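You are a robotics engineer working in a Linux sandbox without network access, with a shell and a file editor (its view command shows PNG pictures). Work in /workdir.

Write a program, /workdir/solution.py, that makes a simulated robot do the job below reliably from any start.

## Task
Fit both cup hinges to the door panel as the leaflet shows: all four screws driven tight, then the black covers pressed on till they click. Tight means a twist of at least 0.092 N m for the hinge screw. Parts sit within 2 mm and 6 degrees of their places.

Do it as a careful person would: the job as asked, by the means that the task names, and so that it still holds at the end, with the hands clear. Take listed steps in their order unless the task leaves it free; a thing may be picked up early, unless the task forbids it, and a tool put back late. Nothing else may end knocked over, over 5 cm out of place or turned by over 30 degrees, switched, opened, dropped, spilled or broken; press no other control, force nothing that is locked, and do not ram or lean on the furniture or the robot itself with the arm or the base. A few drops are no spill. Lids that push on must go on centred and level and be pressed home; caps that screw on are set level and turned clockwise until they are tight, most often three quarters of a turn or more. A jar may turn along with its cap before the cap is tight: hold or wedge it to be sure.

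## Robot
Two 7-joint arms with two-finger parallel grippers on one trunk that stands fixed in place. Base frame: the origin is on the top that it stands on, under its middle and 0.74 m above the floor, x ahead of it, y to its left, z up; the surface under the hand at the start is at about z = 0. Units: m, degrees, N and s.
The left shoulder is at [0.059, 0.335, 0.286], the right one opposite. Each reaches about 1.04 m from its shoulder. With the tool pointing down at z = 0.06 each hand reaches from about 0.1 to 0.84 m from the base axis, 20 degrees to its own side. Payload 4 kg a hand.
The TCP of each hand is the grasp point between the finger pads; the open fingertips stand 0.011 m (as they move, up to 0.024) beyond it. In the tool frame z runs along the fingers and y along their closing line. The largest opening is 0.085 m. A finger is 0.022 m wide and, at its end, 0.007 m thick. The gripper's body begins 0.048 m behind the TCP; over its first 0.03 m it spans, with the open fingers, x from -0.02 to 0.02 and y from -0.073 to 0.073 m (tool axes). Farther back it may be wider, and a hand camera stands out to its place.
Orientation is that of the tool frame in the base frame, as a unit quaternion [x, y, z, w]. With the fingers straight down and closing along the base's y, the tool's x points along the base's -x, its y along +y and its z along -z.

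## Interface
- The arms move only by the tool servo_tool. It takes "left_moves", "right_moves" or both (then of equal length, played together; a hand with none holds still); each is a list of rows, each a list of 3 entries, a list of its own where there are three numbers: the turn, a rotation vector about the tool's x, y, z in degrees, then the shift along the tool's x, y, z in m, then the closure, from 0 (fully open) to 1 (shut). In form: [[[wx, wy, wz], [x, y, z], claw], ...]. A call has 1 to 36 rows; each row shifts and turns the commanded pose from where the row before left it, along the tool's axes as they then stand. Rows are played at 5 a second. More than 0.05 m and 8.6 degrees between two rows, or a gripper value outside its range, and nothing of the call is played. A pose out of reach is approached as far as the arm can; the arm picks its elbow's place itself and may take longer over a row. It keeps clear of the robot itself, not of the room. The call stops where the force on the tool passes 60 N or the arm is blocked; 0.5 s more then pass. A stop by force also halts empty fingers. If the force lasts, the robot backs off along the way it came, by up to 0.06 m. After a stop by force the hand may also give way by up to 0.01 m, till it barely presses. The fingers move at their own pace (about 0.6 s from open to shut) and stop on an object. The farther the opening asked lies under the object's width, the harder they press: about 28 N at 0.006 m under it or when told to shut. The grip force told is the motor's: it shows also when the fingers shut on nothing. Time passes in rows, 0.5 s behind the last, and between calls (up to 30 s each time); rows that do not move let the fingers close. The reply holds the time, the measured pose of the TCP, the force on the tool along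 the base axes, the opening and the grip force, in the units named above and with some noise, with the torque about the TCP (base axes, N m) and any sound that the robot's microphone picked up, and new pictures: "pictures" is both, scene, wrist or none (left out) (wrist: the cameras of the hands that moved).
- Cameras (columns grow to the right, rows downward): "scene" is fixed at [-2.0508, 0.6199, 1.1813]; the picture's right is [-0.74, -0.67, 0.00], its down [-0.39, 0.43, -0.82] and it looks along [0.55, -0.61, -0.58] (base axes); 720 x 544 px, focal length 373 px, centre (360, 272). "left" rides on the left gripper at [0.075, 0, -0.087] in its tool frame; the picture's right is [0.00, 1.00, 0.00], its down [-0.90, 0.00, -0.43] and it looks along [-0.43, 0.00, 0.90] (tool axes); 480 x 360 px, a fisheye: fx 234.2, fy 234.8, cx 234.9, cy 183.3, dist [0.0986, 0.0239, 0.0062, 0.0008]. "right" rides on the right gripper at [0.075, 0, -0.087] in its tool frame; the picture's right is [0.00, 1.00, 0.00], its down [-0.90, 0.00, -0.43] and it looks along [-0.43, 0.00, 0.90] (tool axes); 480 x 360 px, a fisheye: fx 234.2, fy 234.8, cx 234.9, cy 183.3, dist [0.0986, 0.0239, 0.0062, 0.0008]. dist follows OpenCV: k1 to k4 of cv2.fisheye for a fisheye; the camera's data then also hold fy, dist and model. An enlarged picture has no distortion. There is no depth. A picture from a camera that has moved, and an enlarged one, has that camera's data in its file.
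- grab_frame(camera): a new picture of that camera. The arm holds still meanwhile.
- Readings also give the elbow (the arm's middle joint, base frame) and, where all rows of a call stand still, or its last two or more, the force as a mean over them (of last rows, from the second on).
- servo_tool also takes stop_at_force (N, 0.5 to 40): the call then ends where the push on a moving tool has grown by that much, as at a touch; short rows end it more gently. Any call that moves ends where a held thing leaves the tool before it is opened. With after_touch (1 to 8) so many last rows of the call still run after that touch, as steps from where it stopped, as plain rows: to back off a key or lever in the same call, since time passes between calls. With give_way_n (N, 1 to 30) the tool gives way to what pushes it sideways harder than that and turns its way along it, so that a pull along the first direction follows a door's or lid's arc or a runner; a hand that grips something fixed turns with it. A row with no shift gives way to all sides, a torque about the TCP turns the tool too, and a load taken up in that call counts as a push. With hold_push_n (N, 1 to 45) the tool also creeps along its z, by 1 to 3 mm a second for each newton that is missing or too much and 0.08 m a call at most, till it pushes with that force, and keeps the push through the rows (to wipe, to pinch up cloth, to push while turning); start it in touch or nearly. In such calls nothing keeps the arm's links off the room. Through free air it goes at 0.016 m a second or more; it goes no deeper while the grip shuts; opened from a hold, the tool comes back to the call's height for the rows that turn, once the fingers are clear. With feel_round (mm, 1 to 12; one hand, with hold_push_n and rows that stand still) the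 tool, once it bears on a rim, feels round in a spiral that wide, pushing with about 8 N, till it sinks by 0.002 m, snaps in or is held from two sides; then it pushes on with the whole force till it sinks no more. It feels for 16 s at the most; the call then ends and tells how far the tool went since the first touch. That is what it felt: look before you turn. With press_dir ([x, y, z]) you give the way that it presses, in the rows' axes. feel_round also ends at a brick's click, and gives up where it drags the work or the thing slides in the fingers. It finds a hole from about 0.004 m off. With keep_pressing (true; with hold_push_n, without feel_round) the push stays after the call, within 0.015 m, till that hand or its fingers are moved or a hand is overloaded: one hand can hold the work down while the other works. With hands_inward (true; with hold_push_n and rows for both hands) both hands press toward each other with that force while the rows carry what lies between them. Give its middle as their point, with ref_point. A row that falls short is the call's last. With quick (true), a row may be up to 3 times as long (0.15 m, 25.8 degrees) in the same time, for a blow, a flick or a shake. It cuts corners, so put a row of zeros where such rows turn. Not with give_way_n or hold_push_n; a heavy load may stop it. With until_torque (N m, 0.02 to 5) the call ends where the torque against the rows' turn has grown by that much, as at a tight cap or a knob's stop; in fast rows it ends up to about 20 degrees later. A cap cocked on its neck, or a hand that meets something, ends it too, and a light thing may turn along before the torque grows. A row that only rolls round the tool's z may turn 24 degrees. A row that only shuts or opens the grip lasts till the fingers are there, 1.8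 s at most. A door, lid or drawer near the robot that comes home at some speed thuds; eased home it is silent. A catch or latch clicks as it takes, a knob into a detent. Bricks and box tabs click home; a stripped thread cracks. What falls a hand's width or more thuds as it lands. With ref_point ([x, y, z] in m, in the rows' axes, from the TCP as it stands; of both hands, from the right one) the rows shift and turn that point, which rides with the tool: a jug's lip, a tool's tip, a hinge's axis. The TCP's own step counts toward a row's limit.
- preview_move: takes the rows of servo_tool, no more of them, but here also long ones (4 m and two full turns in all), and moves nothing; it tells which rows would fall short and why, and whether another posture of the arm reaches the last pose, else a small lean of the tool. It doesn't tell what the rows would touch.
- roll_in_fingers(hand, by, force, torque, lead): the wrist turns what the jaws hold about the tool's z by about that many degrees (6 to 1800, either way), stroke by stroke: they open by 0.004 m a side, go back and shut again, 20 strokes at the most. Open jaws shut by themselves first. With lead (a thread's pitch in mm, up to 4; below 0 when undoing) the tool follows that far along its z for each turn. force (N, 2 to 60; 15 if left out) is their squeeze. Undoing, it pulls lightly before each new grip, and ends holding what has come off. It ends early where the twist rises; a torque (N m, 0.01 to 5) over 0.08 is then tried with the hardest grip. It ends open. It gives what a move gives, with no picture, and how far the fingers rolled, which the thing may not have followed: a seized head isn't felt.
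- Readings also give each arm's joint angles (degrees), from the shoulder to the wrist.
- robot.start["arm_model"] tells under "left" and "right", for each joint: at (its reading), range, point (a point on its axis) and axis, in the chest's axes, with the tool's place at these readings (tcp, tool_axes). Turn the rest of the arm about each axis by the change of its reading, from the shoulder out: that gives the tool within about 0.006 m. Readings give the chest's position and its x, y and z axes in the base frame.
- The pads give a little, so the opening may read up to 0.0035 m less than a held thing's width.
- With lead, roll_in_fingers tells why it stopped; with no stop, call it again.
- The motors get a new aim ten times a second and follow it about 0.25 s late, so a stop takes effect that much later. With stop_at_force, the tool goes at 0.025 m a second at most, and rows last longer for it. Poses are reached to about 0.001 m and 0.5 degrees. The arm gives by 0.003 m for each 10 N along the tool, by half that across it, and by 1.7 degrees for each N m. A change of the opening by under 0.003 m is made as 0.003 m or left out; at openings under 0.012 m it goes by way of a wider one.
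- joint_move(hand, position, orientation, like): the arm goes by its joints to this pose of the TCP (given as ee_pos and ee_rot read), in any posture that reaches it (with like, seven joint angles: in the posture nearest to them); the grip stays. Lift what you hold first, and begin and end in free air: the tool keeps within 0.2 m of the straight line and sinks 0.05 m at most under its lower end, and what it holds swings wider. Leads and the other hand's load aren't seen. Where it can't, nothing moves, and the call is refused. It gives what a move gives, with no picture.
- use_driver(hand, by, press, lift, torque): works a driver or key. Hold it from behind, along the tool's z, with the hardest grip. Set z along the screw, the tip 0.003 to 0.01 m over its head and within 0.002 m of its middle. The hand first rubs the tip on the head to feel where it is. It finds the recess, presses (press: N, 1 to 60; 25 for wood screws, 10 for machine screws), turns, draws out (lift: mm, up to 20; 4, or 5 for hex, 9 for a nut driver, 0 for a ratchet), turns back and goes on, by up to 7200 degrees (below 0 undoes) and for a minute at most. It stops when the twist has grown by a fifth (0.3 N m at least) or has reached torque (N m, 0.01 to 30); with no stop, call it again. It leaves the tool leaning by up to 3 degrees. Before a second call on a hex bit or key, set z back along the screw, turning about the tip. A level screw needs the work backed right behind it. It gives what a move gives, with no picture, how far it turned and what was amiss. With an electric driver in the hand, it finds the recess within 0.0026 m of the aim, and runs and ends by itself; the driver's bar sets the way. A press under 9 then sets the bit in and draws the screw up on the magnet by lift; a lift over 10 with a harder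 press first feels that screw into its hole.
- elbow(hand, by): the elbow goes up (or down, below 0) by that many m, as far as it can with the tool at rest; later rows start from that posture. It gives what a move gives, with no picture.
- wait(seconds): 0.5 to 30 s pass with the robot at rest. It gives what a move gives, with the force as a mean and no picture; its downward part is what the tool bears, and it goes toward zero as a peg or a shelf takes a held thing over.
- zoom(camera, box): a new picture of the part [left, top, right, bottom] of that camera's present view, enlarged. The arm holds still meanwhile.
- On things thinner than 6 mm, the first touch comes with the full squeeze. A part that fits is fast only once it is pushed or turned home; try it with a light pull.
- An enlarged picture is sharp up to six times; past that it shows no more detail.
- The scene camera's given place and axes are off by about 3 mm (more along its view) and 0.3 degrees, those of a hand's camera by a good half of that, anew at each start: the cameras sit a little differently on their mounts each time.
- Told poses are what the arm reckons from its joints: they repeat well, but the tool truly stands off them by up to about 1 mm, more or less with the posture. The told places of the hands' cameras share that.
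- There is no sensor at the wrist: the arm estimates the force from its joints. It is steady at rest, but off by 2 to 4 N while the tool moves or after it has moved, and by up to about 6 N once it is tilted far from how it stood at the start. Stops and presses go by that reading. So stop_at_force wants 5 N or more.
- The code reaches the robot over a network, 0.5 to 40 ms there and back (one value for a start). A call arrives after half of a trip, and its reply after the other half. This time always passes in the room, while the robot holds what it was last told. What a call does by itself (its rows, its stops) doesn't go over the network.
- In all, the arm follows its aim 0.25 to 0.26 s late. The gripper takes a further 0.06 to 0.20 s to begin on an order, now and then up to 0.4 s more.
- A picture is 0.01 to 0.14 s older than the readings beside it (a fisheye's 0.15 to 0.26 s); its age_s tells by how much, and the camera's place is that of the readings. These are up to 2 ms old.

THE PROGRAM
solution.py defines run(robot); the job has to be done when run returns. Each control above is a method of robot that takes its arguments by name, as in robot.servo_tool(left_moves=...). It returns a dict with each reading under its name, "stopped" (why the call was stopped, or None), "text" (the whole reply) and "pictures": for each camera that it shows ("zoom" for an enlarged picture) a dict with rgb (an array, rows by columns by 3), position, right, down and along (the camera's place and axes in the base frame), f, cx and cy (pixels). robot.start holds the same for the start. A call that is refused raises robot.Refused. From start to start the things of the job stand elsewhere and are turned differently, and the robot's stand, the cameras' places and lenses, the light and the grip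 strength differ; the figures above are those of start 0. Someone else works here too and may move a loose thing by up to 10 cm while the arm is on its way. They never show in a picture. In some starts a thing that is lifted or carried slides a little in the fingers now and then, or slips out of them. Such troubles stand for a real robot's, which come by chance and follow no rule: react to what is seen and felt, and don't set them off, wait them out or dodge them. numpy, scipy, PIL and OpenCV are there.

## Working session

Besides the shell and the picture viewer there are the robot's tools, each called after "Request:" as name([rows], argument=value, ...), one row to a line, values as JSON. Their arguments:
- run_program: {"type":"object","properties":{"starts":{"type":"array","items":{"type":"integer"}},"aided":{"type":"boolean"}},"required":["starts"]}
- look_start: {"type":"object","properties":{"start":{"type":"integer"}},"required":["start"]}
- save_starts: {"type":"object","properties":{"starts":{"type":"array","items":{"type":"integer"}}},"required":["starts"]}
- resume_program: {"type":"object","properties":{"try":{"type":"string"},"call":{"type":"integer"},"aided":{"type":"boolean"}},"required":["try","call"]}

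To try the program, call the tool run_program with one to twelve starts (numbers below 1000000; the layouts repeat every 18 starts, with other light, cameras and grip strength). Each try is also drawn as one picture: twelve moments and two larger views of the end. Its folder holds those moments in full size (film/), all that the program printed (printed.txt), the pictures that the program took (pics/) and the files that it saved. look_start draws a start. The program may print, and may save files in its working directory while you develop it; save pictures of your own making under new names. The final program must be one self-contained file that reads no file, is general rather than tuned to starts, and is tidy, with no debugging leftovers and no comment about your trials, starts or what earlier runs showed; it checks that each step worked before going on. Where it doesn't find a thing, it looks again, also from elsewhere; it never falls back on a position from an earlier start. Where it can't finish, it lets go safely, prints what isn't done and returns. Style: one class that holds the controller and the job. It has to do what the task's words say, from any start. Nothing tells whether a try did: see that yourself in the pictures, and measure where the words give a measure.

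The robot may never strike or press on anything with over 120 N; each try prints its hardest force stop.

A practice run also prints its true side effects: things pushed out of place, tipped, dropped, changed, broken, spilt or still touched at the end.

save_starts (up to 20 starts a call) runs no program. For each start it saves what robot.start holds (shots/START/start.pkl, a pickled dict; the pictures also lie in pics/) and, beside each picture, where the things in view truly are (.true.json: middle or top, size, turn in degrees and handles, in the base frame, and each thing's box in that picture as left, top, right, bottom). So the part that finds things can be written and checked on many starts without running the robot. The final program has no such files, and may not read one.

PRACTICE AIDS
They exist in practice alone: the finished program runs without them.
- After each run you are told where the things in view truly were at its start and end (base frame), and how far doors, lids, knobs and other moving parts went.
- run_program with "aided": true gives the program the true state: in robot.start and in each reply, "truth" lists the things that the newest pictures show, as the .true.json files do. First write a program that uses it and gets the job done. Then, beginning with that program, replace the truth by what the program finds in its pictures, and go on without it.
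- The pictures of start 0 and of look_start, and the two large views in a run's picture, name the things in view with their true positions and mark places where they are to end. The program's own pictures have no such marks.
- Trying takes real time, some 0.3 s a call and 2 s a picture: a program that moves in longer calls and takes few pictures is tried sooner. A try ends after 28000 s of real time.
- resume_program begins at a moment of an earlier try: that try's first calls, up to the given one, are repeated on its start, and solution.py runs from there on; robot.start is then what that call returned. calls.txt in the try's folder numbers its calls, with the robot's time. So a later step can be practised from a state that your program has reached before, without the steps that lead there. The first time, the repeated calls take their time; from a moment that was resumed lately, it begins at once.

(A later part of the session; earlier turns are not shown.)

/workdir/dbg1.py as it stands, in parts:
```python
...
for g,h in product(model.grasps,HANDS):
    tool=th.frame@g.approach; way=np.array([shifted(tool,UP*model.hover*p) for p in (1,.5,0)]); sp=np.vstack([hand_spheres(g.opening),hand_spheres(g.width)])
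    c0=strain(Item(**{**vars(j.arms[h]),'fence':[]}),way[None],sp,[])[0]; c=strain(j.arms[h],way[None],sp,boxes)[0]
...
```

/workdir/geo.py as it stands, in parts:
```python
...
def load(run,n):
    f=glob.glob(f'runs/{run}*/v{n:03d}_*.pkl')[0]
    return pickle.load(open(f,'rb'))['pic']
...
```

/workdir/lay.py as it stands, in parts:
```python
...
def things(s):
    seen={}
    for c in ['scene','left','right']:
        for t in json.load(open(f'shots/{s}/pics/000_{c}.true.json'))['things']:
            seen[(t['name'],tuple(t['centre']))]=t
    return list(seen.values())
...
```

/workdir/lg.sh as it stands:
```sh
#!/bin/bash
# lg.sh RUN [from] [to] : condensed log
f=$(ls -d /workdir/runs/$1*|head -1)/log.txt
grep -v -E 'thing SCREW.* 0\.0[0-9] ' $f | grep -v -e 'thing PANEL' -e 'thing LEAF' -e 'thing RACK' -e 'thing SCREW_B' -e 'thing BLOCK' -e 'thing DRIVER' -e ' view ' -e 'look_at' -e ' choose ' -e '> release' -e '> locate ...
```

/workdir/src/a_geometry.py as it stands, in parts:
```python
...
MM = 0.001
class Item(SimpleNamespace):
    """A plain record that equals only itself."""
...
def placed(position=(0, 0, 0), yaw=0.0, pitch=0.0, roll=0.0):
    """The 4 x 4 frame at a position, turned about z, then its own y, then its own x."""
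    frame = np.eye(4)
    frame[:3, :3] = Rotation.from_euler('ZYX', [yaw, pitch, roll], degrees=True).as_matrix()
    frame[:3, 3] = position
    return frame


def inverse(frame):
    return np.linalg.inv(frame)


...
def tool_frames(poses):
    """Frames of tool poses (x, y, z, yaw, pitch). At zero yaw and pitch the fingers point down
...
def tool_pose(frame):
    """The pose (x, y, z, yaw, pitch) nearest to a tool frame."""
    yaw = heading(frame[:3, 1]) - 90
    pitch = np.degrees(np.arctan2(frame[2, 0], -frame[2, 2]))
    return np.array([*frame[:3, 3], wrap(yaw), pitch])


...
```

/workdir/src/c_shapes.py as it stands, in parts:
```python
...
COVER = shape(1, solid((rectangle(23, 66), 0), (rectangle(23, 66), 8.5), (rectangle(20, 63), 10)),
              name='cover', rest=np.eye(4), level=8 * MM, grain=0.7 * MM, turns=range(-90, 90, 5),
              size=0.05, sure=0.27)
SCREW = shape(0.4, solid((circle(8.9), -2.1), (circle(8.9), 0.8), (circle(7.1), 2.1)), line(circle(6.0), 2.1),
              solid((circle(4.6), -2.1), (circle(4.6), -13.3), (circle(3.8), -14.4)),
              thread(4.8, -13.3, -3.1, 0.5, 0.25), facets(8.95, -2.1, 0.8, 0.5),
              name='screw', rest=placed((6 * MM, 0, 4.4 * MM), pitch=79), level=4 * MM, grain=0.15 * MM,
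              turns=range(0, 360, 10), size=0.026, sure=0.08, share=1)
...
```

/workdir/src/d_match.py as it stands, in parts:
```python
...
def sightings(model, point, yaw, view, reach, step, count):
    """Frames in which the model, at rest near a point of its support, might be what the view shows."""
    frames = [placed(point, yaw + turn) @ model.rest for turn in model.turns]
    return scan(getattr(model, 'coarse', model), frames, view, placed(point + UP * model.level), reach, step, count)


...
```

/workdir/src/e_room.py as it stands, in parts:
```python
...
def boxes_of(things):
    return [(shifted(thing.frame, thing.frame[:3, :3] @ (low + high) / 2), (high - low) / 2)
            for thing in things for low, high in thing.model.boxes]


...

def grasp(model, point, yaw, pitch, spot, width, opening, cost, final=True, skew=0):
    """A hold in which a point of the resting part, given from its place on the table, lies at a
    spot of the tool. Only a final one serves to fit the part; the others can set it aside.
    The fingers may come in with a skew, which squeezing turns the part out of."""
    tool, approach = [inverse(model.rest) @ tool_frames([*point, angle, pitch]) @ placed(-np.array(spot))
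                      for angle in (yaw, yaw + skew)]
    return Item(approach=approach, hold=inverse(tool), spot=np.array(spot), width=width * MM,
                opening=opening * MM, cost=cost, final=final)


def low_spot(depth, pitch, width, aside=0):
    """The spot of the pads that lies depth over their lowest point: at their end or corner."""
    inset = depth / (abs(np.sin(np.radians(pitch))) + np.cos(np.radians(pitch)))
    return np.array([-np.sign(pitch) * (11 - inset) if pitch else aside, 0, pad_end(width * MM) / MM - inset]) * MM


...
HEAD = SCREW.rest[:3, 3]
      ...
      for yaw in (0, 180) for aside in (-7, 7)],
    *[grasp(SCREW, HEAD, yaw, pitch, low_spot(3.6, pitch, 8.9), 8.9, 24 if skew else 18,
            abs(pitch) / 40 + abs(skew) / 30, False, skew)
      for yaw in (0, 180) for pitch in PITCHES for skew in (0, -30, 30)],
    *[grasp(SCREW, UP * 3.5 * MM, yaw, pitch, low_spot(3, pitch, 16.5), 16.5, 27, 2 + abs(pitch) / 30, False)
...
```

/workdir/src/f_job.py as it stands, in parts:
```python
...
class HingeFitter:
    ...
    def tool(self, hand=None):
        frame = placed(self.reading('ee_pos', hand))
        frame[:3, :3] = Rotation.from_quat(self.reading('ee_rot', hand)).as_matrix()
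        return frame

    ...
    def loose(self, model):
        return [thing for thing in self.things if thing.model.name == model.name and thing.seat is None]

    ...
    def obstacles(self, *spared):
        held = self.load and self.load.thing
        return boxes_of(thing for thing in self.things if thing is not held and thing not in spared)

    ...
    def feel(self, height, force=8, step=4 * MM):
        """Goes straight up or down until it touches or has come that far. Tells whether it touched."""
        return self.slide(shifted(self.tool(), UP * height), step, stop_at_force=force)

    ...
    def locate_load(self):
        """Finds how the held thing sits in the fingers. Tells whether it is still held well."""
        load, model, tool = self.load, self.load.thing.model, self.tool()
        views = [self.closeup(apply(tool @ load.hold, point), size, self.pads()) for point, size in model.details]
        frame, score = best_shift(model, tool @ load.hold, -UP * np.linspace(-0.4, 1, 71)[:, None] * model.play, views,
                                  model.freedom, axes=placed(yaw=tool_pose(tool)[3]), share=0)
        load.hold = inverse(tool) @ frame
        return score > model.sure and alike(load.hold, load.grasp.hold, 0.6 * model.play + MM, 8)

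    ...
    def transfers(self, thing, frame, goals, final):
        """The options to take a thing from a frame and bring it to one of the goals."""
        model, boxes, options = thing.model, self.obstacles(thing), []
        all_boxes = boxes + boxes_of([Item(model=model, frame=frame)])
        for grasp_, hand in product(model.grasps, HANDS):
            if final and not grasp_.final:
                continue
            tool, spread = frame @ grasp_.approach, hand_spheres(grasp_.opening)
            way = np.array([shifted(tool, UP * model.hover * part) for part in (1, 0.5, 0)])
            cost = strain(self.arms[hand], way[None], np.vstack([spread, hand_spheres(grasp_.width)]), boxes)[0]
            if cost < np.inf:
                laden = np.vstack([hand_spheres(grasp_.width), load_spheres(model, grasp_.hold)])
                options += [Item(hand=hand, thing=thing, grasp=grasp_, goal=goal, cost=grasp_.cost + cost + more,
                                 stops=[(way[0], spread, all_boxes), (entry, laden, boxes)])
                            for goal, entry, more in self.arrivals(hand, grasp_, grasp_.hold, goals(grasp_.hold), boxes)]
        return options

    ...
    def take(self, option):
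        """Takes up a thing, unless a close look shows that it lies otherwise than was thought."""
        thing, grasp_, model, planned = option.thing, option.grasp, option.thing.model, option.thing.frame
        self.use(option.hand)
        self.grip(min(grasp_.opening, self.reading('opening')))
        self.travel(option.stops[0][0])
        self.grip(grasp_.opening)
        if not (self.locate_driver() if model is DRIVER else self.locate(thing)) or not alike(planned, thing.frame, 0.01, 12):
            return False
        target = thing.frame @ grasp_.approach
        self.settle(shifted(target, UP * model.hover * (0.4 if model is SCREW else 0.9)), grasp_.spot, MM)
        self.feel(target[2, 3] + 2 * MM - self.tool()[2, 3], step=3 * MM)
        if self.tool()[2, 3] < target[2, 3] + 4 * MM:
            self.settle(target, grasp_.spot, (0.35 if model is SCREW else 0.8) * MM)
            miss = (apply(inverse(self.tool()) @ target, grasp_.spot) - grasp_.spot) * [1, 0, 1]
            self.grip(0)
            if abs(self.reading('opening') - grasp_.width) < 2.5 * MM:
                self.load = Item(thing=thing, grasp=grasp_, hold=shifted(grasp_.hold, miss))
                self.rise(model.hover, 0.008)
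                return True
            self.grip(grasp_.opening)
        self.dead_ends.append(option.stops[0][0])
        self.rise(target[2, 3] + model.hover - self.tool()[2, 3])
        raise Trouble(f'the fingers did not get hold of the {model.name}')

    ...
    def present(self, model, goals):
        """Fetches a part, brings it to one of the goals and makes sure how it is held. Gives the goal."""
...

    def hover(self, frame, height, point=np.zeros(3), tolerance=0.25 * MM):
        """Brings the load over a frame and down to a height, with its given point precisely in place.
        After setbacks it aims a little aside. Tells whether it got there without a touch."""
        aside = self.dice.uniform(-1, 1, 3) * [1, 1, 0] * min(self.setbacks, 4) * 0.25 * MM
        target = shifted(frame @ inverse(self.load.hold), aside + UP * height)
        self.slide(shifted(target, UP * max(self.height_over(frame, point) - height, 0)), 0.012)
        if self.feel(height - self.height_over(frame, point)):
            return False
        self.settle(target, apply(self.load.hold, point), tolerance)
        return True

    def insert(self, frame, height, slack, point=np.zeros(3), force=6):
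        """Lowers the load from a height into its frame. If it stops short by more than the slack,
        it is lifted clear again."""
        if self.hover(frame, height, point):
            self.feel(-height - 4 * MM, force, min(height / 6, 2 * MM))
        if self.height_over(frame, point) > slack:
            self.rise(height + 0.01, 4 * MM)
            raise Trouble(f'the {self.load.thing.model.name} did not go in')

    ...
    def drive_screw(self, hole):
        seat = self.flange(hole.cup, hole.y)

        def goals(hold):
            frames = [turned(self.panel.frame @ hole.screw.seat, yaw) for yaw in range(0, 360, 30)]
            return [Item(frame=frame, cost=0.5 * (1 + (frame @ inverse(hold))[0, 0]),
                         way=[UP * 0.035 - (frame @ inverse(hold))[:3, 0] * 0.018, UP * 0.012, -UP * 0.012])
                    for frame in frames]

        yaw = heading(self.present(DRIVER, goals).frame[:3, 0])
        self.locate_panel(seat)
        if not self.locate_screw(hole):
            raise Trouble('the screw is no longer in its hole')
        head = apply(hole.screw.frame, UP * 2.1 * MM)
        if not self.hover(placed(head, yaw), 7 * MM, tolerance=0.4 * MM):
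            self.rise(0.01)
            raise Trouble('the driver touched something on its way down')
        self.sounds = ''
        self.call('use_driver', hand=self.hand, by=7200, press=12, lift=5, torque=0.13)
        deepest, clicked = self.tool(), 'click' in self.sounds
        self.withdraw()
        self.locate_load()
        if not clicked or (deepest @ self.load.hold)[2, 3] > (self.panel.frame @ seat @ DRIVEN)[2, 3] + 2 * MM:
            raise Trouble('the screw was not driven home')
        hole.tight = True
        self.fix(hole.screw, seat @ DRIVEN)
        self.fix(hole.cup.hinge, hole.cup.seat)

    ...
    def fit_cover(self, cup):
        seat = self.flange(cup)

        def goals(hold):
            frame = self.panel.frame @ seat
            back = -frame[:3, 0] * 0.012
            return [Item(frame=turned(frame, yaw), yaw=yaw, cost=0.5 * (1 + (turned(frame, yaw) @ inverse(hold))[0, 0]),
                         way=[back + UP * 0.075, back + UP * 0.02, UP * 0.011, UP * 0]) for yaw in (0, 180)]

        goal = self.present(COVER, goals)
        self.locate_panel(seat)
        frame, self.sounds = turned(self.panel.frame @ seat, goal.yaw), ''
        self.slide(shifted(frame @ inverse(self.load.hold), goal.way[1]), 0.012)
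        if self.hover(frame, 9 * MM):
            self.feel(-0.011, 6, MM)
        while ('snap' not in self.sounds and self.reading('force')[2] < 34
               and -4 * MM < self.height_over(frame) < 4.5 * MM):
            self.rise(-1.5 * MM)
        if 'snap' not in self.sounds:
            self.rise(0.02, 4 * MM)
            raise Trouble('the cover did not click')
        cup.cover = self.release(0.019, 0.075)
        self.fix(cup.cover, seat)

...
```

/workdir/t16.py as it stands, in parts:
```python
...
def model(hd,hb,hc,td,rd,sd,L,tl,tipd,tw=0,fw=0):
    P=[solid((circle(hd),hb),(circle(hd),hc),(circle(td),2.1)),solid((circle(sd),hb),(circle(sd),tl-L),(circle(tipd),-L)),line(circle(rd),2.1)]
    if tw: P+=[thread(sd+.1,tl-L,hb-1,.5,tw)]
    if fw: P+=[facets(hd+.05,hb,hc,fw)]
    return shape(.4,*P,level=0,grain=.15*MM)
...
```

View /workdir/pics/m1.png

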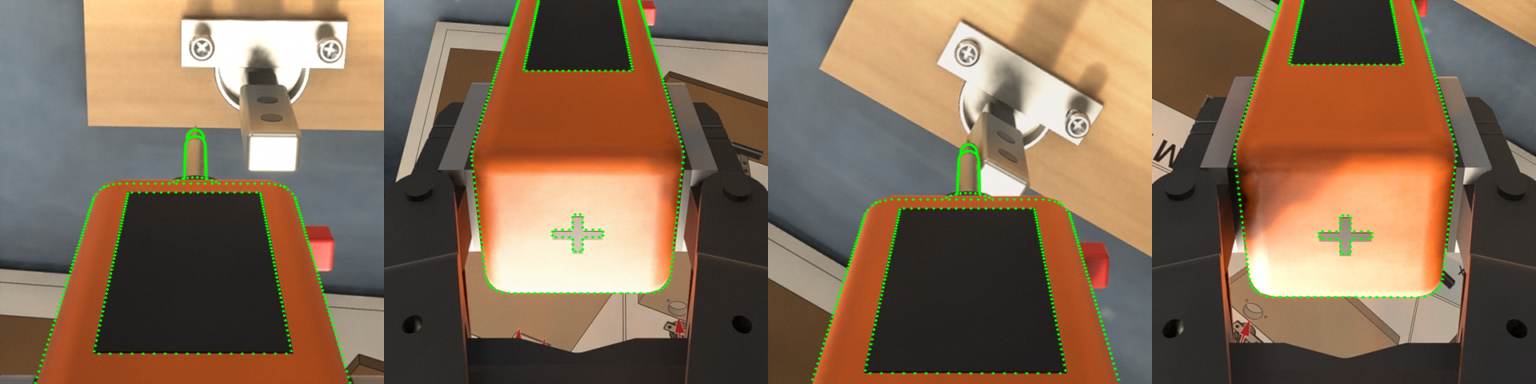

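```bash
cd /workdir && python - <<'EOF'
s=open('src/f_job.py').read()
s=s.replace('''        held = self.load and self.load.thing
        return boxes_of(thing for thing in self.things if thing is not held and thing not in spared)''','''        """The boxes of all that stands about, but for faint sightings."""
        spared += (self.load.thing,) if self.load else ()
        return boxes_of(thing for thing in self.things if thing not in spared and thing.score > 0.11)''')
s=s.replace('''model.freedom, axes=placed(yaw=tool_pose(tool)[3]), share=0)''','''model.freedom, (5, 3, 1.5), axes=placed(yaw=tool_pose(tool)[3]), share=0)''')
s=s.replace('''    def hover(self, frame, height, point=np.zeros(3), tolerance=0.25 * MM):''','''    def hover(self, frame, height, point=np.zeros(3), tolerance=0.5 * MM):''')
s=s.replace('''        if self.hover(frame, height, point):
            self.feel(-height''','''        if self.hover(frame, height, point, slack / 7):
            self.feel(-height''')
s=s.replace("7 * MM, tolerance=0.4 * MM):","7 * MM):")
s=s.replace('''        if self.hover(frame, 9 * MM):''','''        if self.hover(frame, 9 * MM, tolerance=0.3 * MM):''')
s=s.replace('''        goal = self.present(COVER, goals)
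''','''        for sighting in self.loose(SCREW):
            self.things.remove(sighting)
        goal = self.present(COVER, goals)
''')
s=s.replace("target = thing.frame @ grasp_.approach","target = thing.frame @ inverse(grasp_.hold)")
s=s.replace("tool, spread = frame @ grasp_.approach,","tool, spread = frame @ inverse(grasp_.hold),")
open('src/f_job.py','w').write(s)
s=open('src/e_room.py').read()
a=s.index("def grasp(model"); b=s.index("def low_spot")
s=s[:a]+'''def grasp(model, point, yaw, pitch, spot, width, opening, cost, final=True):
    """A hold in which a point of the resting part, given from its place on the table, lies at a
    spot of the tool. Only a final one serves to fit the part; the others can set it aside."""
    hold = placed(spot) @ inverse(tool_frames([*point, yaw, pitch])) @ model.rest
    return Item(hold=hold, spot=np.array(spot), width=width * MM, opening=opening * MM, cost=cost, final=final)


'''+s[b:]
s=s.replace('''    *[grasp(SCREW, HEAD, yaw, pitch, low_spot(3.6, pitch, 8.9), 8.9, 24 if skew else 18,
            abs(pitch) / 40 + abs(skew) / 30, False, skew)
''','''    *[grasp(SCREW, HEAD, yaw + skew, pitch, low_spot(3.6, pitch, 8.9), 8.9, 24 if skew else 18,
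            abs(pitch) / 40 + abs(skew) / 20, False)
''')
open('src/e_room.py','w').write(s)
EOF
sed -i 's/g\.approach/inverse(g.hold)/g' dbg1.py; ./build.sh dev/log.py; python fake.py 6 10; W=150 ./lg.sh 026 1225 1312 | grep -v -e ' at ' | cut -c1-150 | head -40
```

```text
1706 solution.py
layout 6
   hr hr sl* sr sl* sr* sl sl sr dl cl cl sim 692 cpu 25
layout 10
Trying to set the left screw of the right hinge: no way to take the screw was found.
   hl hr cl* sr* sl* sl sr sl sl* sr dl cl cl sim 679 cpu 27
1227.4 c705 feel False (435.7 282.6 282.5|180 -1) F [-0.4, 0.3, -2.7] load (431.5 282.7 76.6|-0.2 0.1 -0.0)
1239.7 c716 hover True (435.0 283.0 281.9|180 -1) F [0.6, 0.2, -3.3] load (430.8 283.1 76.0|-0.2 0.1 -0.0)
1248.8 c718 feel False (434.6 283.3 210.3|180 -1) F [-2.3, -0.9, -0.3] load (430.0 283.4 4.4|-0.2 0.2 -0.0)
1253.4 c720 > fit_cover l the right hinge
1264.0 c726 fit v136 match COVER (340.9 -202.5 0.0|-40.2 0.0 0.0) 0.61
1264.0 c726 fit v136 refine COVER (340.4 -203.7 0.9|-40.1 -0.6 -0.4) 0.67
1264.0 c726 fit v136 refine COVER (341.5 -204.0 3.1|-40.1 -0.5 -0.3) 0.65
1264.0 c726 fit v136 refine COVER (341.5 -204.0 3.1|-39.9 -0.6 -0.6) 0.65
1268.8 c728 feel False (340.7 -202.6 20.9|140 -0) F [-0.2, 0.0, 0.5] load None
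1274.4 c732 hold True (-0.0 0.0 19.3|-0.0 0.0 180.0) off (-0.0 0.0 0.2|0.0 0.0 0.0) open 0.066
1281.8 c737 fit v137 best_shift COVER (413.6 -14.3 91.1|-175.8 -0.4 0.2) 0.75
1281.8 c737 hold True (-0.4 0.0 21.5|-0.0 0.4 180.0) off (-0.4 -0.0 -2.0|0.0 -0.4 -0.0) open 0.066
1281.8 c739 fit v139 best_shift joined (351.6 65.8 0.0|4.7 0.0 0.0) 0.52
1281.8 c739 fit v139 refine joined (351.6 65.8 0.0|4.7 0.0 0.0) 0.43
1286.9 c742 feel False (424.9 -13.7 48.8|5 -0) F [-0.6, 0.9, 0.8] load (425.4 -13.5 27.3|-175.2 -0.1 -0.4)
1291.3 c746 hover True (425.9 -13.5 48.5|5 -0) F [-0.6, 0.6, 0.1] load (426.5 -13.5 27.0|-175.2 0.0 0.1)
1294.3 c747 * servo_tool stop: row 12 (left hand): (425.9 -13.5 40.6|5 -0) F [0.5, -0.5, 2.1]
1295.4 c748 feel True (426.1 -13.5 40.7|5 -0) F [0.5, -0.5, 1.8] load (426.7 -13.5 19.2|-175.2 0.0 0.1)
1304.3 c756 * servo_tool stop: heard: snap (426.4 -13.6 39.0|5 -0) F [-4.4, 4.3, 23.0]
1309.6 c758 > fit_cover l the left hinge
```

Request:
run_program(starts=[59,61,62,63,64,65,66,67,68,69,70,71], aided=true)

```text
start 59: the program ran to its end; ended at 1287 s after 850 calls; force stops 0; side effects: none; picture: runs/027_start59/film.png
truly, at the start (base frame, m): laminated door panel middle [0.359, 0.565, 0.009], turned -90.0 degrees; cup hinge middle [0.357, 0.361, 0.038], turned 47.0 degrees; cup hinge middle [0.468, 0.302, 0.038], turned -101.0 degrees; hinge screw middle [0.145, 0.502, 0.003], turned 146.0 degrees; hinge screw middle [0.294, 0.363, 0.004], turned 149.0 degrees; hinge screw middle [0.16, 0.461, 0.003], turned 79.0 degrees; hinge cover middle [0.253, 0.287, 0.005], turned -95.0 degrees; hinge cover middle [0.228, 0.362, 0.005], turned 0.0 degrees; plywood drawer bottom middle [0.472, 0.13, 0.084], turned -90.0 degrees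; short divider middle [0.367, 0.13, 0.032], turned -90.0 degrees; long divider middle [0.403, 0.13, 0.032], turned -90.0 degrees; short divider middle [0.331, 0.13, 0.032], turned -90.0 degrees; long divider middle [0.439, 0.13, 0.032], turned -90.0 degrees; short divider middle [0.295, 0.13, 0.032], turned -90.0 degrees; electric cross screwdriver middle [0.43, 0.782, 0.159], turned 0.0 degrees; divider rack middle [0.385, 0.13, 0.013], turned -90.0 degrees
truly, at the end (base frame, m): laminated door panel middle [0.359, 0.566, 0.009], turned -90.0 degrees; cup hinge middle [0.437, 0.651, 0.044], turned -91.0 degrees; cup hinge middle [0.436, 0.481, 0.044], turned -91.0 degrees; hinge screw middle [0.427, 0.628, 0.015], turned 102.0 degrees; hinge screw middle [0.427, 0.673, 0.015], turned 99.0 degrees; hinge cover middle [0.427, 0.651, 0.025], turned 90.0 degrees; hinge cover middle [0.426, 0.481, 0.023], turned 89.0 degrees; electric cross screwdriver middle [0.429, 0.781, 0.159], turned 0.0 degrees; screw block middle [0.195, 0.565, 0.008], turned -90.0 degrees; tool block middle [0.43, 0.782, 0.035], turned 0.0 degrees; cross screwdriver middle [0.35, 0.863, 0.015], turned 0.0 degrees; door hinges leaflet middle [0.618, 0.606, 0.133], turned -90.0 degrees
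truly, parts that move: way bar (green end pushed in: it drives in; red: o slides from -5 (shut) to 5 (open) mm: 5 at the start, 5 to 5 on the way, 5 at the end; electric cross screwdriver shaft turns from 0 (shut) to 360 (open) degrees: -0 at the start, -7469.4 to -0 on the way, -7469.4 at the end
Trying to press the cover on the left hinge: the cover did not click.
Trying to press the cover on the left hinge: the cover did not click.
Trying to press the cover on the left hinge: no way to bring the cover was found.
Trying to press the cover on the left hinge: no way to bring the cover was found.
Trying to press the cover on the left hinge: the cover did not click.
Trying to press the cover on the left hinge: the cover did not click.
Trying to press the cover on the left hinge: no way to bring the cover was found.
Trying to press the cover on the left hinge: no way to bring the cover was found.
Trying to press the cover on the left hinge: the cover did not click.
Trying to press the cover on the left hinge: the cover did not click.
Trying to press the cover on the left hinge: no way to bring the cover was found.
Trying to press the cover on the left hinge: no way to bring the cover was found.
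Trying to start afresh: no way to bring the cover was found.
Trying to press the cover on the left hinge: no way to bring the cover was found.
Trying to press the cover on the left hinge: no way to bring the cover was found.
Trying to press the cover on the left hinge: no way to bring the cover was found.
Trying to press the cover on the left hinge: no way to bring the cover was found.
Trying to start afresh: no way to bring the cover was found.
Trying to clear the hands: no way to bring the cover was found.
Not done: press the cover on the left hinge.
sim 1286.9 real 1499 calls [850, 137]

start 61: the program ran to its end; ended at 1210 s after 704 calls; force stops 0; side effects: hg tools tipped; hg tools was pushed out of place; hg tools power was pushed out of place; picture: runs/027_start61/film.png
truly, at the start (base frame, m): laminated door panel middle [0.24, 0.076, 0.009], turned -89.0 degrees; cup hinge middle [0.156, -0.174, 0.038], turned -87.0 degrees; cup hinge middle [0.309, -0.145, 0.038], turned -133.0 degrees; hinge screw middle [0.233, -0.106, 0.003], turned -91.0 degrees; hinge screw middle [0.112, -0.263, 0.003], turned -157.0 degrees; hinge screw middle [0.228, -0.241, 0.003], turned -22.0 degrees; hinge cover middle [0.378, -0.167, 0.005], turned 77.0 degrees; door hinges leaflet middle [0.529, 0.065, 0.133], turned -90.0 degrees; plywood drawer bottom middle [0.372, -0.37, 0.084], turned -90.0 degrees; long divider middle [0.339, -0.37, 0.032], turned -90.0 degrees; long divider middle [0.303, -0.37, 0.032], turned -90.0 degrees; short divider middle [0.267, -0.37, 0.032], turned -90.0 degrees; electric cross screwdriver middle [0.33, 0.282, 0.159], turned 0.0 degrees; divider rack middle [0.285, -0.37, 0.013], turned -90.0 degrees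; dovetailed drawer leaflet middle [0.539, -0.69, 0.133], turned -90.0 degrees; short divider middle [0.231, -0.37, 0.032], turned -90.0 degrees
truly, at the end (base frame, m): laminated door panel middle [0.24, 0.076, 0.009], turned -89.0 degrees; cup hinge middle [0.321, -0.007, 0.044], turned -90.0 degrees; cup hinge middle [0.317, 0.163, 0.044], turned -88.0 degrees; hinge cover middle [0.029, -0.098, 0.005], turned 32.0 degrees; hinge cover middle [0.378, -0.167, 0.005], turned 77.0 degrees; oak drawer front middle [0.139, -0.615, 0.031], turned -90.0 degrees; left drawer side middle [0.281, -0.78, 0.031], turned -92.0 degrees; dovetailed drawer leaflet middle [0.539, -0.69, 0.133], turned -90.0 degrees; plywood drawer bottom middle [0.372, -0.37, 0.084], turned -90.0 degrees; short divider middle [0.267, -0.37, 0.032], turned -90.0 degrees; short divider middle [0.231, -0.37, 0.032], turned -90.0 degrees; long divider middle [0.303, -0.37, 0.032], turned -90.0 degrees; long divider middle [0.339, -0.37, 0.032], turned -90.0 degrees; short divider middle [0.195, -0.37, 0.032], turned -90.0 degrees; divider rack middle [0.285, -0.37, 0.013], turned -90.0 degrees; cross screwdriver middle [0.25, 0.363, 0.015], turned 0.0 degrees
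truly, parts that move: way bar (green end pushed in: it drives in; red: o slides from -5 (shut) to 5 (open) mm: 5 at the start, 5 to 5 on the way, 5 at the end; electric cross screwdriver shaft turns from 0 (shut) to 360 (open) degrees: -0 at the start, -3026.2 to -0 on the way, -3026.2 at the end
Trying to fit the left hinge: the hinge slipped out of the fingers.
Trying to set the left screw of the left hinge: the arm has no clear way to its goal.
Trying to set the left screw of the left hinge: no loose screw was found.
Trying to set the left screw of the left hinge: no loose screw was found.
Trying to tighten the right screw of the right hinge: no way to take the driver was found.
Trying to tighten the right screw of the right hinge: no way to take the driver was found.
Trying to tighten the right screw of the right hinge: no way to take the driver was found.
Trying to tighten the right screw of the right hinge: no way to take the driver was found.
Trying to tighten the right screw of the right hinge: no way to take the driver was found.
Trying to tighten the right screw of the right hinge: no way to take the driver was found.
Trying to tighten the right screw of the right hinge: no way to take the driver was found.
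Trying to tighten the right screw of the right hinge: no way to take the driver was found.
Trying to tighten the right screw of the right hinge: no way to take the driver was found.
Trying to tighten the right screw of the right hinge: no way to take the driver was found.
Trying to tighten the right screw of the right hinge: no way to take the driver was found.
Trying to tighten the right screw of the right hinge: no way to take the driver was found.
Trying to tighten the right screw of the right hinge: no way to take the driver was found.
Trying to tighten the right screw of the right hinge: no way to take the driver was found.
Trying to tighten the right screw of the right hinge: no way to take the driver was found.
Trying to tighten the right screw of the right hinge: no way to take the driver was found.
Not done: tighten the right screw of the right hinge.
Not done: tighten the left screw of the right hinge.
Not done: tighten the right screw of the left hinge.
Not done: tighten the left screw of the left hinge.
Not done: press the cover on the right hinge.
Not done: press the cover on the left hinge.
sim 1210.4 real 1128 calls [704, 128]

start 62: the program ran to its end; ended at 859 s after 633 calls; force stops 0; side effects: none; picture: runs/027_start62/film.png
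truly, at the start (base frame, m): laminated door panel middle [0.297, 0.123, 0.009], turned -91.0 degrees; cup hinge middle [0.199, -0.105, 0.038], turned -174.0 degrees; cup hinge middle [0.12, -0.127, 0.038], turned -3.0 degrees; hinge screw middle [0.279, -0.091, 0.003], turned -80.0 degrees; hinge screw middle [0.093, 0.104, 0.003], turned -114.0 degrees; hinge screw middle [0.182, -0.169, 0.003], turned 145.0 degrees; hinge screw middle [0.448, -0.042, 0.003], turned 23.0 degrees; hinge cover middle [0.099, -0.064, 0.005], turned -17.0 degrees; hinge cover middle [0.337, -0.091, 0.005], turned 99.0 degrees; electric cross screwdriver middle [0.38, 0.332, 0.159], turned 0.0 degrees; way bar (green end pushed in: it drives in; red: o middle [0.38, 0.327, 0.108], slid to 0.005 (shut -0.005, open 0.005); plywood drawer bottom middle [0.422, -0.32, 0.084], turned -90.0 degrees; electric cross screwdriver shaft middle [0.38, 0.333, 0.055], turned to -0.0 degrees (shut 0.0, open 360.0); door hinges leaflet middle [0.579, 0.115, 0.133], turned -90.0 degrees; tool block middle [0.38, 0.333, 0.035], turned 0.0 degrees; long divider middle [0.389, -0.32, 0.032], turned -90.0 degrees
truly, at the end (base frame, m): laminated door panel middle [0.301, 0.127, 0.009], turned -89.0 degrees; cup hinge middle [0.381, 0.042, 0.044], turned -88.0 degrees; cup hinge middle [0.379, 0.212, 0.044], turned -90.0 degrees; hinge screw middle [0.244, 0.215, 0.021], turned -84.0 degrees; hinge screw middle [0.093, 0.104, 0.003], turned -114.0 degrees; hinge screw middle [0.374, 0.021, 0.024], turned -158.0 degrees; hinge cover middle [0.099, -0.064, 0.005], turned -17.0 degrees; hinge cover middle [0.337, -0.091, 0.005], turned 99.0 degrees; oak drawer front middle [0.189, -0.565, 0.031],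 turned -90.0 degrees; left drawer side middle [0.331, -0.73, 0.031], turned -92.0 degrees; electric cross screwdriver middle [0.38, 0.332, 0.159], turned 0.0 degrees; cross screwdriver middle [0.3, 0.413, 0.015], turned 0.0 degrees; way bar (green end pushed in: it drives in; red: o middle [0.38, 0.327, 0.108], slid to 0.005 (shut -0.005, open 0.005); dovetailed drawer leaflet middle [0.589, -0.64, 0.133], turned -90.0 degrees; electric cross screwdriver shaft middle [0.38, 0.333, 0.055], turned to -0.0 degrees (shut 0.0, open 360.0); plywood drawer bottom middle [0.422, -0.32, 0.084], turned -90.0 degrees
truly, parts that move: way bar (green end pushed in: it drives in; red: o slides from -5 (shut) to 5 (open) mm: 5 at the start, 5 to 5 on the way, 5 at the end; electric cross screwdriver shaft turns from 0 (shut) to 360 (open) degrees: -0 at the start, -0 to -0 on the way, -0 at the end
Trying to set the right screw of the right hinge: the screw slipped out of the fingers.
Trying to set the right screw of the right hinge: the screw slipped out of the fingers.
Trying to set the right screw of the right hinge: the screw did not go in.
Trying to set the right screw of the right hinge: the screw did not go in.
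Trying to set the right screw of the right hinge: the screw did not go in.
Trying to set the right screw of the right hinge: the screw did not go in.
Trying to set the right screw of the right hinge: the screw did not go in.
Trying to set the right screw of the right hinge: the screw did not go in.
Trying to set the right screw of the right hinge: the screw did not go in.
Trying to set the right screw of the right hinge: the screw did not go in.
Trying to set the right screw of the right hinge: the screw did not go in.
Trying to set the right screw of the right hinge: the screw did not go in.
Trying to set the right screw of the right hinge: the screw did not go in.
Trying to set the right screw of the right hinge: the screw did not go in.
Trying to set the right screw of the right hinge: the screw did not go in.
Trying to set the right screw of the right hinge: the screw did not go in.
Not done: set the right screw of the right hinge.
Not done: set the left screw of the right hinge.
Not done: set the right screw of the left hinge.
Not done: set the left screw of the left hinge.
Not done: tighten the right screw of the right hinge.
Not done: tighten the left screw of the right hinge.
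Not done: tighten the right screw of the left hinge.
Not done: tighten the left screw of the left hinge.
Not done: press the cover on the right hinge.
Not done: press the cover on the left hinge.
sim 859.3 real 960 calls [633, 106]

start 63: the program ran to its end; ended at 893 s after 571 calls; force stops 0; side effects: none; picture: runs/027_start63/film.png
truly, at the start (base frame, m): laminated door panel middle [0.331, 0.083, 0.009], turned -90.0 degrees; cup hinge middle [0.272, -0.194, 0.038], turned -8.0 degrees; cup hinge middle [0.471, -0.146, 0.038], turned 69.0 degrees; hinge screw middle [0.178, -0.122, 0.003], turned 104.0 degrees; hinge screw middle [0.301, -0.11, 0.003], turned 122.0 degrees; hinge screw middle [0.137, 0.002, 0.003], turned -150.0 degrees; hinge screw middle [0.205, -0.209, 0.003], turned 106.0 degrees; hinge cover middle [0.386, -0.169, 0.005], turned 3.0 degrees; hinge cover middle [0.118, -0.06, 0.005], turned 8.0 degrees; plywood drawer bottom middle [0.472, -0.37, 0.084], turned -90.0 degrees; door hinges leaflet middle [0.625, 0.103, 0.133], turned -89.0 degrees; electric cross screwdriver middle [0.43, 0.282, 0.159], turned 0.0 degrees; long divider middle [0.439, -0.37, 0.032], turned -90.0 degrees; way bar (green end pushed in: it drives in; red: o middle [0.43, 0.277, 0.108], slid to 0.005 (shut -0.005, open 0.005); long divider middle [0.403, -0.37, 0.032], turned -90.0 degrees; short divider middle [0.367, -0.37, 0.032], turned -90.0 degrees
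truly, at the end (base frame, m): laminated door panel middle [0.331, 0.082, 0.009], turned -90.0 degrees; cup hinge middle [0.409, 0.167, 0.044], turned -90.0 degrees; cup hinge middle [0.408, -0.003, 0.044], turned -91.0 degrees; hinge screw middle [0.399, 0.19, 0.015], turned 156.0 degrees; hinge screw middle [0.399, 0.145, 0.015], turned 159.0 degrees; hinge cover middle [0.399, -0.003, 0.023], turned -91.0 degrees; hinge cover middle [0.4, 0.167, 0.023], turned 90.0 degrees; oak drawer front middle [0.239, -0.615, 0.031], turned -90.0 degrees; left drawer side middle [0.381, -0.78, 0.031], turned -92.0 degrees; short divider middle [0.295, -0.37, 0.032], turned -90.0 degrees; short divider middle [0.331, -0.37, 0.032], turned -90.0 degrees; short divider middle [0.367, -0.37, 0.032], turned -90.0 degrees; plywood drawer bottom middle [0.472, -0.37, 0.084], turned -90.0 degrees; long divider middle [0.403, -0.37, 0.032], turned -90.0 degrees; cross screwdriver middle [0.35, 0.363, 0.015], turned 0.0 degrees; divider rack middle [0.385, -0.37, 0.013], turned -90.0 degrees
truly, parts that move: way bar (green end pushed in: it drives in; red: o slides from -5 (shut) to 5 (open) mm: 5 at the start, 5 to 5 on the way, 5 at the end; electric cross screwdriver shaft turns from 0 (shut) to 360 (open) degrees: -0 at the start, -7652.7 to -0 on the way, -7652.7 at the end
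sim 893.1 real 994 calls [571, 123]

start 64: the program ran to its end; ended at 1470 s after 899 calls; force stops 0; side effects: none; picture: runs/027_start64/film.png
truly, at the start (base frame, m): laminated door panel middle [0.386, 0.063, 0.009], turned -84.0 degrees; cup hinge middle [0.4, -0.194, 0.038], turned -17.0 degrees; cup hinge middle [0.556, -0.211, 0.038], turned 119.0 degrees; hinge screw middle [0.293, -0.193, 0.003], turned -23.0 degrees; hinge screw middle [0.129, 0.133, 0.003], turned -103.0 degrees; hinge screw middle [0.203, -0.168, 0.003], turned 28.0 degrees; hinge screw middle [0.15, -0.045, 0.003], turned 135.0 degrees; hinge cover middle [0.218, -0.055, 0.005], turned -157.0 degrees; hinge cover middle [0.278, -0.18, 0.005], turned -113.0 degrees; electric cross screwdriver middle [0.43, 0.282, 0.159], turned 0.0 degrees; plywood drawer bottom middle [0.472, -0.37, 0.084], turned -90.0 degrees; way bar (green end pushed in: it drives in; red: o middle [0.43, 0.277, 0.108], slid to 0.005 (shut -0.005, open 0.005); long divider middle [0.439, -0.37, 0.032], turned -90.0 degrees; electric cross screwdriver shaft middle [0.43, 0.283, 0.055], turned to -0.0 degrees (shut 0.0, open 360.0); long divider middle [0.403, -0.37, 0.032], turned -90.0 degrees; short divider middle [0.367, -0.37, 0.032], turned -90.0 degrees
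truly, at the end (base frame, m): laminated door panel middle [0.387, 0.061, 0.009], turned -84.0 degrees; cup hinge middle [0.475, -0.015, 0.044], turned -83.0 degrees; cup hinge middle [0.457, 0.154, 0.044], turned -85.0 degrees; hinge screw middle [0.293, -0.193, 0.003], turned -20.0 degrees; hinge cover middle [0.248, -0.096, 0.005], turned -169.0 degrees; hinge cover middle [0.281, -0.181, 0.005], turned -114.0 degrees; oak drawer front middle [0.239, -0.615, 0.031], turned -90.0 degrees; left drawer side middle [0.381, -0.78, 0.031], turned -92.0 degrees; short divider middle [0.295, -0.37, 0.032], turned -90.0 degrees; short divider middle [0.331, -0.37, 0.032], turned -90.0 degrees; short divider middle [0.367, -0.37, 0.032], turned -90.0 degrees; plywood drawer bottom middle [0.472, -0.37, 0.084], turned -90.0 degrees; electric cross screwdriver middle [0.43, 0.282, 0.159], turned 0.0 degrees; long divider middle [0.403, -0.37, 0.032], turned -90.0 degrees; cross screwdriver middle [0.35, 0.363, 0.015], turned 0.0 degrees; divider rack middle [0.385, -0.37, 0.013], turned -90.0 degrees
truly, parts that move: way bar (green end pushed in: it drives in; red: o slides from -5 (shut) to 5 (open) mm: 5 at the start, 5 to 5 on the way, 5 at the end; electric cross screwdriver shaft turns from 0 (shut) to 360 (open) degrees: -0 at the start, -0 to -0 on the way, -0 at the end
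Trying to fit the right hinge: the hinge did not go in.
Trying to fit the right hinge: the hinge did not go in.
Trying to fit the right hinge: the hinge did not go in.
Trying to fit the right hinge: the hinge did not go in.
Trying to set the left screw of the left hinge: the fingers did not get hold of the screw.
Trying to set the left screw of the left hinge: the fingers did not get hold of the screw.
Trying to set the left screw of the left hinge: the fingers did not get hold of the screw.
Trying to set the left screw of the left hinge: the fingers did not get hold of the screw.
Trying to set the left screw of the left hinge: the fingers did not get hold of the screw.
Trying to set the left screw of the left hinge: the fingers did not get hold of the screw.
Trying to set the left screw of the left hinge: the fingers did not get hold of the screw.
Trying to set the left screw of the left hinge: no loose screw was found.
Trying to set the left screw of the left hinge: no way to take the screw was found.
Trying to set the left screw of the left hinge: no way to take the screw was found.
Trying to set the left screw of the left hinge: no way to take the screw was found.
Trying to set the left screw of the left hinge: no way to take the screw was found.
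Trying to set the left screw of the left hinge: no way to take the screw was found.
Trying to set the left screw of the left hinge: no loose screw was found.
Trying to set the left screw of the left hinge: no loose screw was found.
Trying to set the left screw of the left hinge: no way to take the screw was found.
Not done: set the left screw of the left hinge.
Not done: tighten the right screw of the right hinge.
Not done: tighten the left screw of the right hinge.
Not done: tighten the right screw of the left hinge.
Not done: tighten the left screw of the left hinge.
Not done: press the cover on the right hinge.
Not done: press the cover on the left hinge.
sim 1470.5 real 1361 calls [899, 172]

start 65: the program ran to its end; ended at 929 s after 604 calls; force stops 0; side effects: none; picture: runs/027_start65/film.png
truly, at the start (base frame, m): laminated door panel middle [0.348, 0.057, 0.009], turned -83.0 degrees; cup hinge middle [0.287, -0.184, 0.038], turned -146.0 degrees; cup hinge middle [0.467, -0.23, 0.038], turned -9.0 degrees; hinge screw middle [0.181, -0.205, 0.003], turned 165.0 degrees; hinge screw middle [0.167, -0.094, 0.003], turned 110.0 degrees; hinge screw middle [0.098, 0.051, 0.004], turned -8.0 degrees; hinge screw middle [0.396, -0.145, 0.003], turned -161.0 degrees; hinge cover middle [0.2, -0.079, 0.005], turned -92.0 degrees; hinge cover middle [0.119, -0.074, 0.005], turned -23.0 degrees; electric cross screwdriver middle [0.43, 0.282, 0.159], turned 0.0 degrees; plywood drawer bottom middle [0.472, -0.37, 0.084], turned -90.0 degrees; way bar (green end pushed in: it drives in; red: o middle [0.43, 0.277, 0.108], slid to 0.005 (shut -0.005, open 0.005); door hinges leaflet middle [0.607, 0.153, 0.133], turned -88.0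 degrees; long divider middle [0.439, -0.37, 0.032], turned -90.0 degrees; electric cross screwdriver shaft middle [0.43, 0.283, 0.055], turned to -0.0 degrees (shut 0.0, open 360.0); long divider middle [0.403, -0.37, 0.032], turned -90.0 degrees
truly, at the end (base frame, m): laminated door panel middle [0.346, 0.057, 0.009], turned -83.0 degrees; cup hinge middle [0.413, 0.151, 0.044], turned -83.0 degrees; cup hinge middle [0.433, -0.018, 0.044], turned -83.0 degrees; hinge screw middle [0.401, 0.172, 0.015], turned 15.0 degrees; hinge screw middle [0.407, 0.128, 0.015], turned 135.0 degrees; hinge cover middle [0.424, -0.019, 0.023], turned -83.0 degrees; hinge cover middle [0.404, 0.15, 0.023], turned -83.0 degrees; oak drawer front middle [0.239, -0.615, 0.031], turned -90.0 degrees; left drawer side middle [0.381, -0.78, 0.031], turned -92.0 degrees; short divider middle [0.295, -0.37, 0.032], turned -90.0 degrees; short divider middle [0.331, -0.37, 0.032], turned -90.0 degrees; short divider middle [0.367, -0.37, 0.032], turned -90.0 degrees; plywood drawer bottom middle [0.472, -0.37, 0.084], turned -90.0 degrees; electric cross screwdriver middle [0.432, 0.284, 0.159], turned 0.0 degrees; long divider middle [0.403, -0.37, 0.032], turned -90.0 degrees; cross screwdriver middle [0.35, 0.363, 0.015], turned 0.0 degrees
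truly, parts that move: way bar (green end pushed in: it drives in; red: o slides from -5 (shut) to 5 (open) mm: 5 at the start, 5 to 5 on the way, 5 at the end; electric cross screwdriver shaft turns from 0 (shut) to 360 (open) degrees: -0 at the start, -7588.8 to -0 on the way, -7588.8 at the end
sim 928.6 real 1009 calls [604, 120]

start 66: the program ran to its end; ended at 480 s after 288 calls; force stops 0; side effects: none; picture: runs/027_start66/film.png
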